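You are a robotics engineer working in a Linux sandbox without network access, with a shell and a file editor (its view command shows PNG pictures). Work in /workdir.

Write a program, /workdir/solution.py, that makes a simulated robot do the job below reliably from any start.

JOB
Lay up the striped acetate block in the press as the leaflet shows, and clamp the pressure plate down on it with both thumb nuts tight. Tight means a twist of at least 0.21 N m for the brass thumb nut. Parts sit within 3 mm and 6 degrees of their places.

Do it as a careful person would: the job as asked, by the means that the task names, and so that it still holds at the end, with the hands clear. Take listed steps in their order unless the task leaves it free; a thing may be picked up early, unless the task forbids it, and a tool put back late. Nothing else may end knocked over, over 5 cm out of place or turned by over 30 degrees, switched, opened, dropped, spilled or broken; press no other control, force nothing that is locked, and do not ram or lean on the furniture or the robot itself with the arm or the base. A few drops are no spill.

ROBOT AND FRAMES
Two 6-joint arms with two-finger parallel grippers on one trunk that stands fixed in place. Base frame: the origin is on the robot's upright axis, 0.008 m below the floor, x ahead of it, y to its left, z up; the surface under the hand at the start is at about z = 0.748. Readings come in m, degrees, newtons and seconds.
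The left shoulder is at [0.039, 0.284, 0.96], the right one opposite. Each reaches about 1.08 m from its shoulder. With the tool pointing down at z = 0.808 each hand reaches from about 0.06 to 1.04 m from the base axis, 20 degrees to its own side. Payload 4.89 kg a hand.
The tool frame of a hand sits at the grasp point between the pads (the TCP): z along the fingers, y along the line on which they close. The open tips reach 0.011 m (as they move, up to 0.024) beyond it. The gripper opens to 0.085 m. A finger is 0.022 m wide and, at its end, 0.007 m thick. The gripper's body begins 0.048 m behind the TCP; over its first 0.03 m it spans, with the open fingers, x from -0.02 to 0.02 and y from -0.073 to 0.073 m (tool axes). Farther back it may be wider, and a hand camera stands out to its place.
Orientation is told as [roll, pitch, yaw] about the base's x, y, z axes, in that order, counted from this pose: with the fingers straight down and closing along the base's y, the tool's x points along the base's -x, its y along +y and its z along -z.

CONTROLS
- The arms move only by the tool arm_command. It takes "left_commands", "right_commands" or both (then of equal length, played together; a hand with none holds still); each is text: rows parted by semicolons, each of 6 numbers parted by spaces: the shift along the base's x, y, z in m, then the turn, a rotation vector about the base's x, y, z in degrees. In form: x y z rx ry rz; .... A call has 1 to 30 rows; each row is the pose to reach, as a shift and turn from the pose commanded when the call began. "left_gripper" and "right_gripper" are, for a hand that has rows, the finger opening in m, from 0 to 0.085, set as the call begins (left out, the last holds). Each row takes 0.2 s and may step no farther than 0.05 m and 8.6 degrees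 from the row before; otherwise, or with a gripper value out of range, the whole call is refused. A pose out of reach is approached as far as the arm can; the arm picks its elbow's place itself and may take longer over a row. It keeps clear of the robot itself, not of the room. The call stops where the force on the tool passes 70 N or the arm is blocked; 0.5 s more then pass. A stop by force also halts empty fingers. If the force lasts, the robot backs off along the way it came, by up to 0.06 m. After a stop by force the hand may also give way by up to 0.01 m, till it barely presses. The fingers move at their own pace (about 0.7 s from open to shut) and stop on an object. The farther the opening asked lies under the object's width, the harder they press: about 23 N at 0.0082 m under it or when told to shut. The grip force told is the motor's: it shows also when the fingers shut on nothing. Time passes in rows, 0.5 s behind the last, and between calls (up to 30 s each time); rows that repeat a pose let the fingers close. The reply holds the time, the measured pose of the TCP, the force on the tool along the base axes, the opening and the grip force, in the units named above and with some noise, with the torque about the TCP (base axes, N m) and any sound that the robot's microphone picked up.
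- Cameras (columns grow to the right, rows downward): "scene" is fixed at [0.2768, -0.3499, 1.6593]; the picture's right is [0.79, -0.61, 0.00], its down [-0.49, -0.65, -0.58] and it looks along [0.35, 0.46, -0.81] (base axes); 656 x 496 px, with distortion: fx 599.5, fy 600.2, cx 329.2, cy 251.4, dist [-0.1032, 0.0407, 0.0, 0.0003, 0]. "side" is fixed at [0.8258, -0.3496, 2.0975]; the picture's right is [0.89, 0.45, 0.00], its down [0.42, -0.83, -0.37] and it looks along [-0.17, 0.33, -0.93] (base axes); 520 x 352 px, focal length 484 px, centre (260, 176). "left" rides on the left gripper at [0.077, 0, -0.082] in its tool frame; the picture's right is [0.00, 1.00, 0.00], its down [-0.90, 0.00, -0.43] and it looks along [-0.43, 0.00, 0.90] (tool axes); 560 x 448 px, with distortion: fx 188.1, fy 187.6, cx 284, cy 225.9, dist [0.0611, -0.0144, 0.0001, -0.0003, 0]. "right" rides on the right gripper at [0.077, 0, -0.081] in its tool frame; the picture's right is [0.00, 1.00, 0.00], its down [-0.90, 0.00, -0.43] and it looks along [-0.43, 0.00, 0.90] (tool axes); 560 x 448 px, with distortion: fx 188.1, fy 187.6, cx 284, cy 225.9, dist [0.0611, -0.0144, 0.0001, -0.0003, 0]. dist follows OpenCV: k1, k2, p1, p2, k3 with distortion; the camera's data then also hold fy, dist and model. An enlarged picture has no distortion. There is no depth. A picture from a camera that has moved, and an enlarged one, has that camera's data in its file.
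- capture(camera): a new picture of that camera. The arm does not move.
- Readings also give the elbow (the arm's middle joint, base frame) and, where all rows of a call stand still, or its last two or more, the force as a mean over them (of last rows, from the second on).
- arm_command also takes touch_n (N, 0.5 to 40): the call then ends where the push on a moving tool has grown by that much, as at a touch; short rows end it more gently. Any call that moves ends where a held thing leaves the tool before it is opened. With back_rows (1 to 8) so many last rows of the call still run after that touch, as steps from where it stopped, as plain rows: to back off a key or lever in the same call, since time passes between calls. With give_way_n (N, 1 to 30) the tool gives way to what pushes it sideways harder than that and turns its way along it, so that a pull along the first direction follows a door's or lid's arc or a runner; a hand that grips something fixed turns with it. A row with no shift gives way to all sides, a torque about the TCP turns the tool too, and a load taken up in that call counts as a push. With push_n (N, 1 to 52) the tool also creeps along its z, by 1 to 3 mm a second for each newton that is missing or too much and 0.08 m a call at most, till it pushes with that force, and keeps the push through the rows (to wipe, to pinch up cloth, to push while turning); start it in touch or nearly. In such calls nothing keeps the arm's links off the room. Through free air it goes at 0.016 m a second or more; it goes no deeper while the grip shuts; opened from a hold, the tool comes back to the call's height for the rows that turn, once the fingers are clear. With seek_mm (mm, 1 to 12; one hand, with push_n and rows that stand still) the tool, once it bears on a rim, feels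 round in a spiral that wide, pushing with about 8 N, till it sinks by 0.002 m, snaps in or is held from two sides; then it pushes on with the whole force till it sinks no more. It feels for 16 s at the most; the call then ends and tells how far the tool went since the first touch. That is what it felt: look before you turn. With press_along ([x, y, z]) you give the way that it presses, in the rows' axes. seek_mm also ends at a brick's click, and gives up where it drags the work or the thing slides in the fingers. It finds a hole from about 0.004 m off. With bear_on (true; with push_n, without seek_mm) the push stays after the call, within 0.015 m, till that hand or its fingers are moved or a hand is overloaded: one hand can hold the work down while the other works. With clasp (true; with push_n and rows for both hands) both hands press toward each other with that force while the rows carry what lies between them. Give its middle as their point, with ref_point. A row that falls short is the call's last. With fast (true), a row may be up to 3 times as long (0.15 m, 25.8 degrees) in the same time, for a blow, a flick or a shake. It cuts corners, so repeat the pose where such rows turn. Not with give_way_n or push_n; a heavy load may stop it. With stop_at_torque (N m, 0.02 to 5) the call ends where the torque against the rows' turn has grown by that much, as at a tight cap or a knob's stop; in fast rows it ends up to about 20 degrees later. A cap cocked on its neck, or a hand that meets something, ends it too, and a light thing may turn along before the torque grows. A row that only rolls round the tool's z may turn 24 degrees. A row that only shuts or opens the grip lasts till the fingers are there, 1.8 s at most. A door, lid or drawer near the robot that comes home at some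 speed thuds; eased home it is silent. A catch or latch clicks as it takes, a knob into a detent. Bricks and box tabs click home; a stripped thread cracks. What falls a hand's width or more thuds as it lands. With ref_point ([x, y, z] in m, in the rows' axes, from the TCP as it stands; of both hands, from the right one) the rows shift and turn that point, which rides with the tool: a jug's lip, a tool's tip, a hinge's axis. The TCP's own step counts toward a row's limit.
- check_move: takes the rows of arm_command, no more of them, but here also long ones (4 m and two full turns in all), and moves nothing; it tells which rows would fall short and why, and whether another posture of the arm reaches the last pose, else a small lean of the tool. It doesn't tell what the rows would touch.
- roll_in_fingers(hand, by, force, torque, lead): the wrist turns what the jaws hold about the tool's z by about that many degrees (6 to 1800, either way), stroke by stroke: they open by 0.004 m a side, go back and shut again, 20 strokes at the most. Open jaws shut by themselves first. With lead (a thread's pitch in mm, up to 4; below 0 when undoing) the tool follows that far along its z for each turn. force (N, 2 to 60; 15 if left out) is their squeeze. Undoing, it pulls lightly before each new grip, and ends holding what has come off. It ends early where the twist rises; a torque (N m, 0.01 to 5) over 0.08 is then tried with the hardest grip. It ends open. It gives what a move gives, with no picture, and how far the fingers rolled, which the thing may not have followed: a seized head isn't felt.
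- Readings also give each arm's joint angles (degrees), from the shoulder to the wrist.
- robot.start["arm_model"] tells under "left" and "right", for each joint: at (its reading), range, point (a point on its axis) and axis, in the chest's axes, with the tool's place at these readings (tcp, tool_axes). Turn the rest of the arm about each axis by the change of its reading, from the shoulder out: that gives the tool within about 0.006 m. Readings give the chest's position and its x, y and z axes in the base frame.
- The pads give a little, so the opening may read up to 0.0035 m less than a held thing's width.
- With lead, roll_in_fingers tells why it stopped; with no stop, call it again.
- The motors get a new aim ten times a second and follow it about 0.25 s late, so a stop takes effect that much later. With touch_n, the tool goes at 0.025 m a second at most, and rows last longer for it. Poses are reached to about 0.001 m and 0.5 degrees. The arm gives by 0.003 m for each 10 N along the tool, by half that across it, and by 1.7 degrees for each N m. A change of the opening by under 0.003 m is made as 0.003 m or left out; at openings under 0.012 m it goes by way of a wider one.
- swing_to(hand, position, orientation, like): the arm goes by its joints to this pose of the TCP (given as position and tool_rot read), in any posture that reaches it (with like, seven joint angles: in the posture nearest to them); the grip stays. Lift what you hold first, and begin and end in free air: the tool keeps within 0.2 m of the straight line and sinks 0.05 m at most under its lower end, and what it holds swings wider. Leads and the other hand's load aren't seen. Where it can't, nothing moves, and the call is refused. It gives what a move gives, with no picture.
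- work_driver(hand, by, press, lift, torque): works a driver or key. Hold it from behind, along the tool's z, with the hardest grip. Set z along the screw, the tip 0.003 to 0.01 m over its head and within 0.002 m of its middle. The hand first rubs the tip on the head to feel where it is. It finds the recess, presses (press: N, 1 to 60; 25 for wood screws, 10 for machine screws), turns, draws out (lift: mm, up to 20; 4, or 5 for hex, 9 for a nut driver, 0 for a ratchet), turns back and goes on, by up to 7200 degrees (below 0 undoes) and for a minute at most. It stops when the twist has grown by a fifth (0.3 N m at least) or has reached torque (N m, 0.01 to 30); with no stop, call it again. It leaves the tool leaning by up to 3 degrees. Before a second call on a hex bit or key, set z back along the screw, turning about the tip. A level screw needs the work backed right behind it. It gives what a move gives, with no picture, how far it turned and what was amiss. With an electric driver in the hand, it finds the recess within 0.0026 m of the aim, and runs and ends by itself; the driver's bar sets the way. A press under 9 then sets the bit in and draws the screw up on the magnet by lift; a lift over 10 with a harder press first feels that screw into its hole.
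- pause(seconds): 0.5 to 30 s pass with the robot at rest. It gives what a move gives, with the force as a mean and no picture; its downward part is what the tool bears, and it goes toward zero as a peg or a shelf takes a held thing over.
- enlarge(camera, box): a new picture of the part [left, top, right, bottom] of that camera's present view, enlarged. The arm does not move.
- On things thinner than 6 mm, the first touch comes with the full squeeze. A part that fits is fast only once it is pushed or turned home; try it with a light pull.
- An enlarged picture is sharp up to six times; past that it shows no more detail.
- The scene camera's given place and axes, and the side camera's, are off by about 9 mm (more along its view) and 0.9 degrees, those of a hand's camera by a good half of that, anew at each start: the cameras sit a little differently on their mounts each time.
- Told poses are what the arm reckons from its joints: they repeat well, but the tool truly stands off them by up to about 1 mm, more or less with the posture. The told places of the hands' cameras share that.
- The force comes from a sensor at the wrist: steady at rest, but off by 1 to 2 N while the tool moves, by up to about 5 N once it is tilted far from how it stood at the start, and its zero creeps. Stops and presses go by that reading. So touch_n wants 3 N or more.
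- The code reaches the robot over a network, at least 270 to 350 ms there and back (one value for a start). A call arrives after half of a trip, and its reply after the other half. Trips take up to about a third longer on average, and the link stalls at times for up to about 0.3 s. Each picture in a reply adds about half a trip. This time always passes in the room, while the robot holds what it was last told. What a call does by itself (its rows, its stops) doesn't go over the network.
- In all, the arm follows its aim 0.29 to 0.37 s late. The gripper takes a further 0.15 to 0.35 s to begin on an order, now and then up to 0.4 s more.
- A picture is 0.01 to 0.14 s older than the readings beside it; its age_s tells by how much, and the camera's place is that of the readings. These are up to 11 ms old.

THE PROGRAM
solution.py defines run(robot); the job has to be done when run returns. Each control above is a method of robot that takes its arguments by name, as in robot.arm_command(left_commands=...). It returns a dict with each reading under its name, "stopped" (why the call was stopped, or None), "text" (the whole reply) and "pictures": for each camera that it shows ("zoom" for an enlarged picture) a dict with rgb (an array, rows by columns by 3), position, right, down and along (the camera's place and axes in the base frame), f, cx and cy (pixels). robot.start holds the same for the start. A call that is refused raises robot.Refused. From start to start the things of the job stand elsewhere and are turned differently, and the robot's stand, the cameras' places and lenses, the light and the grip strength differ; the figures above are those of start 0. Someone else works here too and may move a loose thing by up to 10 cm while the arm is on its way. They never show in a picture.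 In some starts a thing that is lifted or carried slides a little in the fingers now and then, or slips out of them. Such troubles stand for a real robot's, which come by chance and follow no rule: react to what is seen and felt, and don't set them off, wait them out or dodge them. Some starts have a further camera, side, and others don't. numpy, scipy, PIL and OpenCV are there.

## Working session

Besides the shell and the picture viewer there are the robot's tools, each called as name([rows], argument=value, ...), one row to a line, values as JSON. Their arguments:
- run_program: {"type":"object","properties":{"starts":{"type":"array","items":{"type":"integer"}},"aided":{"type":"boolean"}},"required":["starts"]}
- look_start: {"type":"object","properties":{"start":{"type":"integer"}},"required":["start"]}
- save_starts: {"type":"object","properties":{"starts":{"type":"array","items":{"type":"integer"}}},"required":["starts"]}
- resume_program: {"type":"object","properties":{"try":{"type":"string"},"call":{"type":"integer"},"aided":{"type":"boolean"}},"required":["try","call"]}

Start 0 reads:
t: 0.0
left_position: [0.5184, 0.2128, 1.0767]
left_tool_rot: [0.0, 0.0, -0.1]
left_wrist_force: [0.0, 0.0, 0.0]
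left_ft_torque: [0.0, 0.0, 0.0]
left_finger_gap: 0.0851
left_gripper_force: 0.0
left_joint angles: [8.8, -0.2, 0.0, 99.9, 99.7, 90.0, 8.8]
left_elbow: [0.057, 0.4129, 1.3852]
right_position: [0.6617, -0.3154, 0.992]
right_tool_rot: [0.1, 0.2, -0.1]
right_wrist_force: [0.0, 0.0, 0.0]
right_ft_torque: [0.0, 0.0, 0.0]
right_finger_gap: 0.0851
right_gripper_force: 0.1
right_joint angles: [-2.8, 17.4, 0.0, 92.1, 109.4, 89.9, -2.7]
right_elbow: [0.1869, -0.419, 1.3661]
chest position: [0.0, 0.0, 0.9599]
chest axes: [[1.0, -0.0005, 0.0], [0.0005, 1.0, 0.0], [0.0, 0.0, 1.0]]
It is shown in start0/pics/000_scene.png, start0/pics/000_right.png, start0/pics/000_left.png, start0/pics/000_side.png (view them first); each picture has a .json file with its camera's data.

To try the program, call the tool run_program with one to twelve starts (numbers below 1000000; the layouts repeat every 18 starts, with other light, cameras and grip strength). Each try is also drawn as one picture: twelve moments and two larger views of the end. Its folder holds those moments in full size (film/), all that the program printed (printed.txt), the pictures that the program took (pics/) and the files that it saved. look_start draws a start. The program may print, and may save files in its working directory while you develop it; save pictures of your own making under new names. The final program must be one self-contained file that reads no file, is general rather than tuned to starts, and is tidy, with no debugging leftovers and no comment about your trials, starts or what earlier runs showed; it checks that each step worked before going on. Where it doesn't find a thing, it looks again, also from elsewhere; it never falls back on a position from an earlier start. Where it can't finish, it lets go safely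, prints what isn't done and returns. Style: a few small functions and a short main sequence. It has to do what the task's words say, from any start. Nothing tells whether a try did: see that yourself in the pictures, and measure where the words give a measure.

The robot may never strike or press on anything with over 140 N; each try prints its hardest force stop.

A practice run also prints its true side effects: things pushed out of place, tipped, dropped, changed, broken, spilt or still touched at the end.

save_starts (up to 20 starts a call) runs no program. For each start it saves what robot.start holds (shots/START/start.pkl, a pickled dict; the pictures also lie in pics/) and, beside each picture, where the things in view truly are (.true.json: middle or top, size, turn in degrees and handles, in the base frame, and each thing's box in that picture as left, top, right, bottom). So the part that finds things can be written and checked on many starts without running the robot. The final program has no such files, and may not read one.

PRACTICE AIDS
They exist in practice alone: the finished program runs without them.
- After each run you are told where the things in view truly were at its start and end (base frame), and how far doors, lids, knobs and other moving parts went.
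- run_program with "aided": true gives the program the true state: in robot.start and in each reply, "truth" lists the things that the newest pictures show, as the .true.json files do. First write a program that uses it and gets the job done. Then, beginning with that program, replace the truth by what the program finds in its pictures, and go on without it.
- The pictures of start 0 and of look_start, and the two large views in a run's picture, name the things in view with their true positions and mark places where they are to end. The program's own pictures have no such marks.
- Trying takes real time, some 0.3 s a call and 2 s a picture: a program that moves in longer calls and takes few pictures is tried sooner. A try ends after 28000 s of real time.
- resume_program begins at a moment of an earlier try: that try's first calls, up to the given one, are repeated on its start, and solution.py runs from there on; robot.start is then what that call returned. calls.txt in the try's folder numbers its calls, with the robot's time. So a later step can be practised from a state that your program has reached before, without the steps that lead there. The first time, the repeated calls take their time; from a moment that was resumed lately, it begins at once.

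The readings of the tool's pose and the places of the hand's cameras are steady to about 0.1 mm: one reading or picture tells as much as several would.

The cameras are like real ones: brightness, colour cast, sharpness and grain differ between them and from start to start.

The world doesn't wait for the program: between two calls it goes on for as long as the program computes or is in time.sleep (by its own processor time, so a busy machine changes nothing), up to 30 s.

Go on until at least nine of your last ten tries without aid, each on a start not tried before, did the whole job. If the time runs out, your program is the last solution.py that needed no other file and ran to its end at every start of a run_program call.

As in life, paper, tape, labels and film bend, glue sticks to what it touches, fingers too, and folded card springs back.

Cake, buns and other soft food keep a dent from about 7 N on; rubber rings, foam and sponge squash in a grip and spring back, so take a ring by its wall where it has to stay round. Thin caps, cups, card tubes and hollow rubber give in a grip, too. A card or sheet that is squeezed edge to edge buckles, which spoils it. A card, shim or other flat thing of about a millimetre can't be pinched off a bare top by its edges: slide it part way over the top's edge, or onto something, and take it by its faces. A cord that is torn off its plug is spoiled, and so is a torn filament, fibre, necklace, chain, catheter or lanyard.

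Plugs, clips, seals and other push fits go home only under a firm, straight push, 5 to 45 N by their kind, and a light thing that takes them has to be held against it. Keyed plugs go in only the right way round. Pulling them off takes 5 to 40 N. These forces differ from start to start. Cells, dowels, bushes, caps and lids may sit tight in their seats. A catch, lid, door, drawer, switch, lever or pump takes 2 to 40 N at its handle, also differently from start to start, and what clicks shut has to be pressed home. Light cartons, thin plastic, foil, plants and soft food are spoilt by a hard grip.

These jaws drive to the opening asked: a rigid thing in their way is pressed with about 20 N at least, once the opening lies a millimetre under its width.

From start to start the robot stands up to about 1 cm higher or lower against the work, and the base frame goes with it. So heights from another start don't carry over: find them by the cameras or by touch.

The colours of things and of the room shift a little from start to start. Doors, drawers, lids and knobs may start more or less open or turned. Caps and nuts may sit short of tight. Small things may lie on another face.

```bash
cd /workdir; ls -laR . | head -50; cat start0/pics/*.json; nproc; free -g; python3 -V
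```

```text
.:
total 16
drwxr-xr-x  4 agent agent 4096 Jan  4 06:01 .
drwxr-xr-x 22 root  root  4096 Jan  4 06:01 ..
drwxr-xr-x  2 agent agent 4096 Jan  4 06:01 pics
drwxr-xr-x  3 agent agent 4096 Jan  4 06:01 start0

./pics:
total 8
drwxr-xr-x 2 agent agent 4096 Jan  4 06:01 .
drwxr-xr-x 4 agent agent 4096 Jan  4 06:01 ..

./start0:
total 12
drwxr-xr-x 3 agent agent 4096 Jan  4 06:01 .
drwxr-xr-x 4 agent agent 4096 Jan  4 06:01 ..
drwxr-xr-x 2 agent agent 4096 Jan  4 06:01 pics

./start0/pics:
total 1492
drwxr-xr-x 2 agent agent   4096 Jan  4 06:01 .
drwxr-xr-x 3 agent agent   4096 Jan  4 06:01 ..
-rw-r--r-- 1 agent agent    272 Jan  1  1970 000_left.json
-rw-r--r-- 1 agent agent 374585 Jan  1  1970 000_left.png
-rw-r--r-- 1 agent agent    274 Jan  1  1970 000_right.json
-rw-r--r-- 1 agent agent 294865 Jan  1  1970 000_right.png
-rw-r--r-- 1 agent agent    273 Jan  1  1970 000_scene.json
-rw-r--r-- 1 agent agent 512029 Jan  1  1970 000_scene.png
-rw-r--r-- 1 agent agent    197 Jan  1  1970 000_side.json
-rw-r--r-- 1 agent agent 314911 Jan  1  1970 000_side.png
{"position": [0.4414, 0.2128, 1.1586], "right": [0.0023, 1.0, -0.0], "down": [0.9028, -0.0021, 0.4302], "along": [0.4302, -0.001, -0.9028], "f": 188.1, "cx": 284.0, "cy": 225.9, "fy": 187.6, "dist": [0.0611, -0.0144, 0.0001, -0.0003, 0], "model": "radial", "age_s": 0.115}{"position": [0.5842, -0.3157, 1.0737], "right": [0.0036, 1.0, 0.0024], "down": [0.9039, -0.0043, 0.4278], "along": [0.4278, 0.0006, -0.9039], "f": 188.1, "cx": 284.0, "cy": 225.9, "fy": 187.6, "dist": [0.0611, -0.0144, 0.0001, -0.0003, 0], "model": "radial", "age_s": 0.11}{"position": [0.2768, -0.3499, 1.6593], "right": [0.7947, -0.607, 0.0], "down": [-0.4943, -0.6471, -0.5804], "along": [0.3523, 0.4612, -0.8143], "f": 599.5, "cx": 329.2, "cy":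 251.4, "fy": 600.2, "dist": [-0.1032, 0.0407, 0.0, 0.0003, 0], "model": "radial", "age_s": 0.128}{"position": [0.8258, -0.3496, 2.0975], "right": [0.8929, 0.4503, 0.0], "down": [0.4187, -0.8303, -0.3679], "along": [-0.1657, 0.3285, -0.9299], "f": 483.6, "cx": 260.0, "cy": 176.0, "age_s": 0.13}2
               total        used        free      shared  buff/cache   available
Mem:               3           0           3           0           0           3
Swap:              0           0           0
Python 3.13.15
```

View /workdir/start0/pics/000_scene.png

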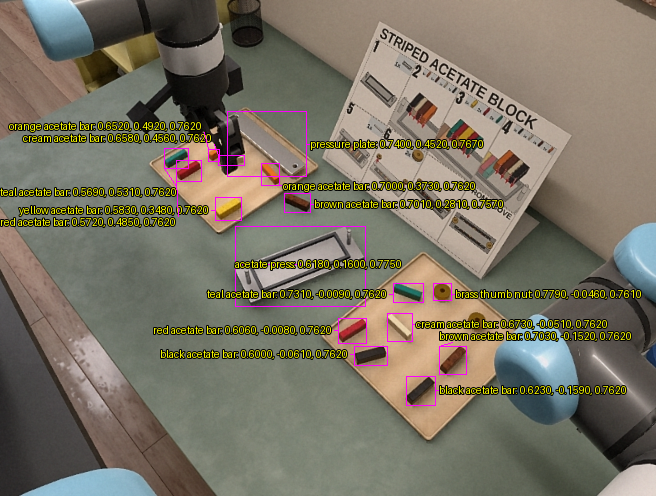

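View /workdir/start0/pics/000_right.png

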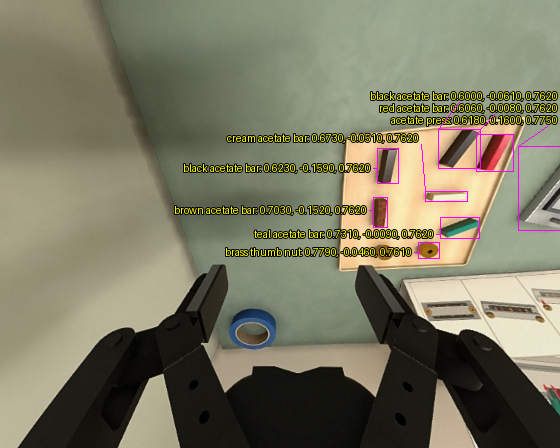

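View /workdir/start0/pics/000_left.png

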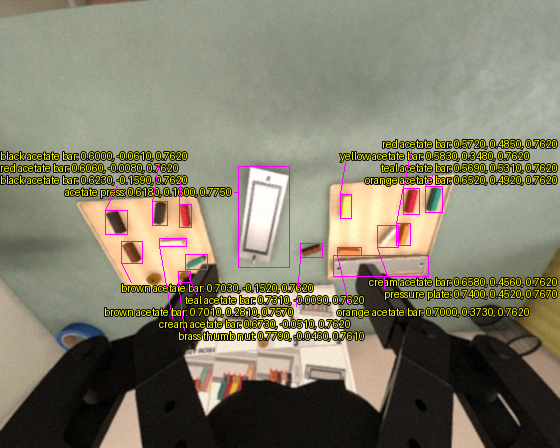

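View /workdir/start0/pics/000_side.png

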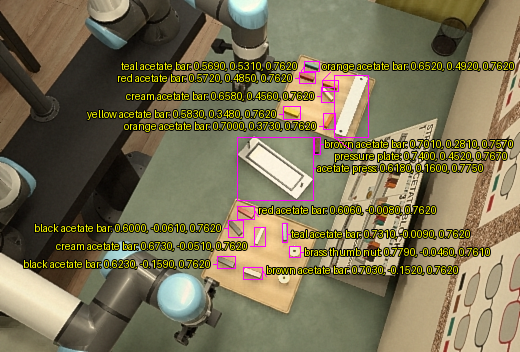

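save_starts(starts=[0,1,2,3,4,5,6,7,8,9,10,11,12,13,14,15,16,17])

```text
shots/0: start.pkl, pics/000_scene.true.json, pics/000_right.true.json, pics/000_left.true.json, pics/000_side.true.json
shots/1: start.pkl, pics/000_scene.true.json, pics/000_right.true.json, pics/000_left.true.json, pics/000_side.true.json
shots/2: start.pkl, pics/000_scene.true.json, pics/000_right.true.json, pics/000_left.true.json, pics/000_side.true.json
shots/3: start.pkl, pics/000_scene.true.json, pics/000_right.true.json, pics/000_left.true.json, pics/000_side.true.json
shots/4: start.pkl, pics/000_scene.true.json, pics/000_right.true.json, pics/000_left.true.json, pics/000_side.true.json
shots/5: start.pkl, pics/000_scene.true.json, pics/000_right.true.json, pics/000_left.true.json, pics/000_side.true.json
shots/6: start.pkl, pics/000_scene.true.json, pics/000_right.true.json, pics/000_left.true.json, pics/000_side.true.json
shots/7: start.pkl, pics/000_scene.true.json, pics/000_right.true.json, pics/000_left.true.json, pics/000_side.true.json
shots/8: start.pkl, pics/000_scene.true.json, pics/000_right.true.json, pics/000_left.true.json, pics/000_side.true.json
shots/9: start.pkl, pics/000_scene.true.json, pics/000_right.true.json, pics/000_left.true.json, pics/000_side.true.json
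shots/10: start.pkl, pics/000_scene.true.json, pics/000_right.true.json, pics/000_left.true.json, pics/000_side.true.json
shots/11: start.pkl, pics/000_scene.true.json, pics/000_right.true.json, pics/000_left.true.json, pics/000_side.true.json
shots/12: start.pkl, pics/000_scene.true.json, pics/000_right.true.json, pics/000_left.true.json, pics/000_side.true.json
shots/13: start.pkl, pics/000_scene.true.json, pics/000_right.true.json, pics/000_left.true.json, pics/000_side.true.json
shots/14: start.pkl, pics/000_scene.true.json, pics/000_right.true.json, pics/000_left.true.json, pics/000_side.true.json
shots/15: start.pkl, pics/000_scene.true.json, pics/000_right.true.json, pics/000_left.true.json, pics/000_side.true.json
shots/16: start.pkl, pics/000_scene.true.json, pics/000_right.true.json, pics/000_left.true.json, pics/000_side.true.json
shots/17: start.pkl, pics/000_scene.true.json, pics/000_right.true.json, pics/000_left.true.json, pics/000_side.true.json
```

```bash
cd /workdir; ls -R shots | head -40; cat shots/0/pics/*scene.true.json; pip list 2>/dev/null
```

```text
shots:
0
1
10
11
12
13
14
15
16
17
2
3
4
5
6
7
8
9

shots/0:
pics
start.pkl

shots/0/pics:
000_left.json
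000_left.png
000_left.true.json
000_right.json
000_right.png
000_right.true.json
000_scene.json
000_scene.png
000_scene.true.json
000_side.json
000_side.png
000_side.true.json

shots/1:
pics
{"time_s": 0.0, "things": [{"name": "acetate press", "centre": [0.618, 0.16, 0.775], "size": [0.226, 0.08, 0.054], "yaw": 168.0, "tilt": 0, "foot_top_z": [0.748, 0.802], "box": [235, 226, 365, 306]}, {"name": "black acetate bar", "centre": [0.623, -0.159, 0.762], "size": [0.014, 0.05, 0.018], "yaw": -88.0, "tilt": 0, "foot_top_z": [0.753, 0.771], "box": [406, 376, 435, 405]}, {"name": "cream acetate bar", "centre": [0.658, 0.456, 0.762], "size": [0.01, 0.05, 0.018], "yaw": -117.0, "tilt": 0, "foot_top_z": [0.753, 0.771], "box": [218, 155, 244, 165]}, {"name": "brown acetate bar", "centre": [0.703, -0.152, 0.762], "size": [0.014, 0.05, 0.018], "yaw": -84.0, "tilt": 0, "foot_top_z": [0.753, 0.771], "box": [439, 346, 466, 374]}, {"name": "orange acetate bar", "centre": [0.652, 0.492, 0.762], "size": [0.012, 0.05, 0.018], "yaw": -88.0, "tilt": 0, "foot_top_z": [0.753, 0.771], "box": [208, 149, 219, 161]}, {"name": "teal acetate bar", "centre": [0.569, 0.531, 0.762], "size": [0.011, 0.05, 0.018], "yaw": -86.0, "tilt": 0, "foot_top_z": [0.753, 0.771], "box": [164, 148, 188, 168]}, {"name": "red acetate bar", "centre": [0.606, -0.008, 0.762], "size": [0.012, 0.05, 0.018], "yaw": -94.0, "tilt": 0, "foot_top_z": [0.753, 0.771], "box": [338, 318, 366, 343]}, {"name": "yellow acetate bar", "centre": [0.583, 0.348, 0.762], "size": [0.016, 0.05, 0.018], "yaw": -88.0, "tilt": 0, "foot_top_z": [0.753, 0.771], "box": [215, 197, 241, 220]}, {"name": "red acetate bar", "centre": [0.572, 0.485, 0.762], "size": [0.012, 0.05, 0.018], "yaw": -86.0, "tilt": 0, "foot_top_z": [0.753, 0.771], "box": [176, 160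, 201, 181]}, {"name": "teal acetate bar", "centre": [0.731, -0.009, 0.762], "size": [0.011, 0.05, 0.018], "yaw": -152.0, "tilt": 0, "foot_top_z": [0.753, 0.771], "box": [393, 283, 423, 302]}, {"name": "orange acetate bar", "centre": [0.7, 0.373, 0.762], "size": [0.012, 0.05, 0.018], "yaw": 177.0, "tilt": 0, "foot_top_z": [0.753, 0.771], "box": [261, 163, 279, 185]}, {"name": "brown acetate bar", "centre": [0.701, 0.281, 0.757], "size": [0.014, 0.05, 0.018], "yaw": -157.0, "tilt": 0, "foot_top_z": [0.748, 0.766], "box": [284, 193, 310, 212]}, {"name": "cream acetate bar", "centre": [0.673, -0.051, 0.762], "size": [0.01, 0.05, 0.018], "yaw": -177.0, "tilt": 0, "foot_top_z": [0.753, 0.771], "box": [387, 313, 412, 341]}, {"name": "black acetate bar", "centre": [0.6, -0.061, 0.762], "size": [0.014, 0.05, 0.018], "yaw": 68.0, "tilt": 0, "foot_top_z": [0.753, 0.771], "box": [354, 346, 387, 365]}, {"name": "pressure plate", "centre": [0.74, 0.452, 0.767], "size": [0.224, 0.04, 0.008], "yaw": -86.0, "tilt": 0, "foot_top_z": [0.763, 0.771], "box": [227, 111, 306, 176]}, {"name": "brass thumb nut", "centre": [0.779, -0.046, 0.761], "size": [0.03, 0.03, 0.015], "yaw": -86.0, "tilt": 0, "foot_top_z": [0.753, 0.768], "box": [433, 283, 451, 300]}]}
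```

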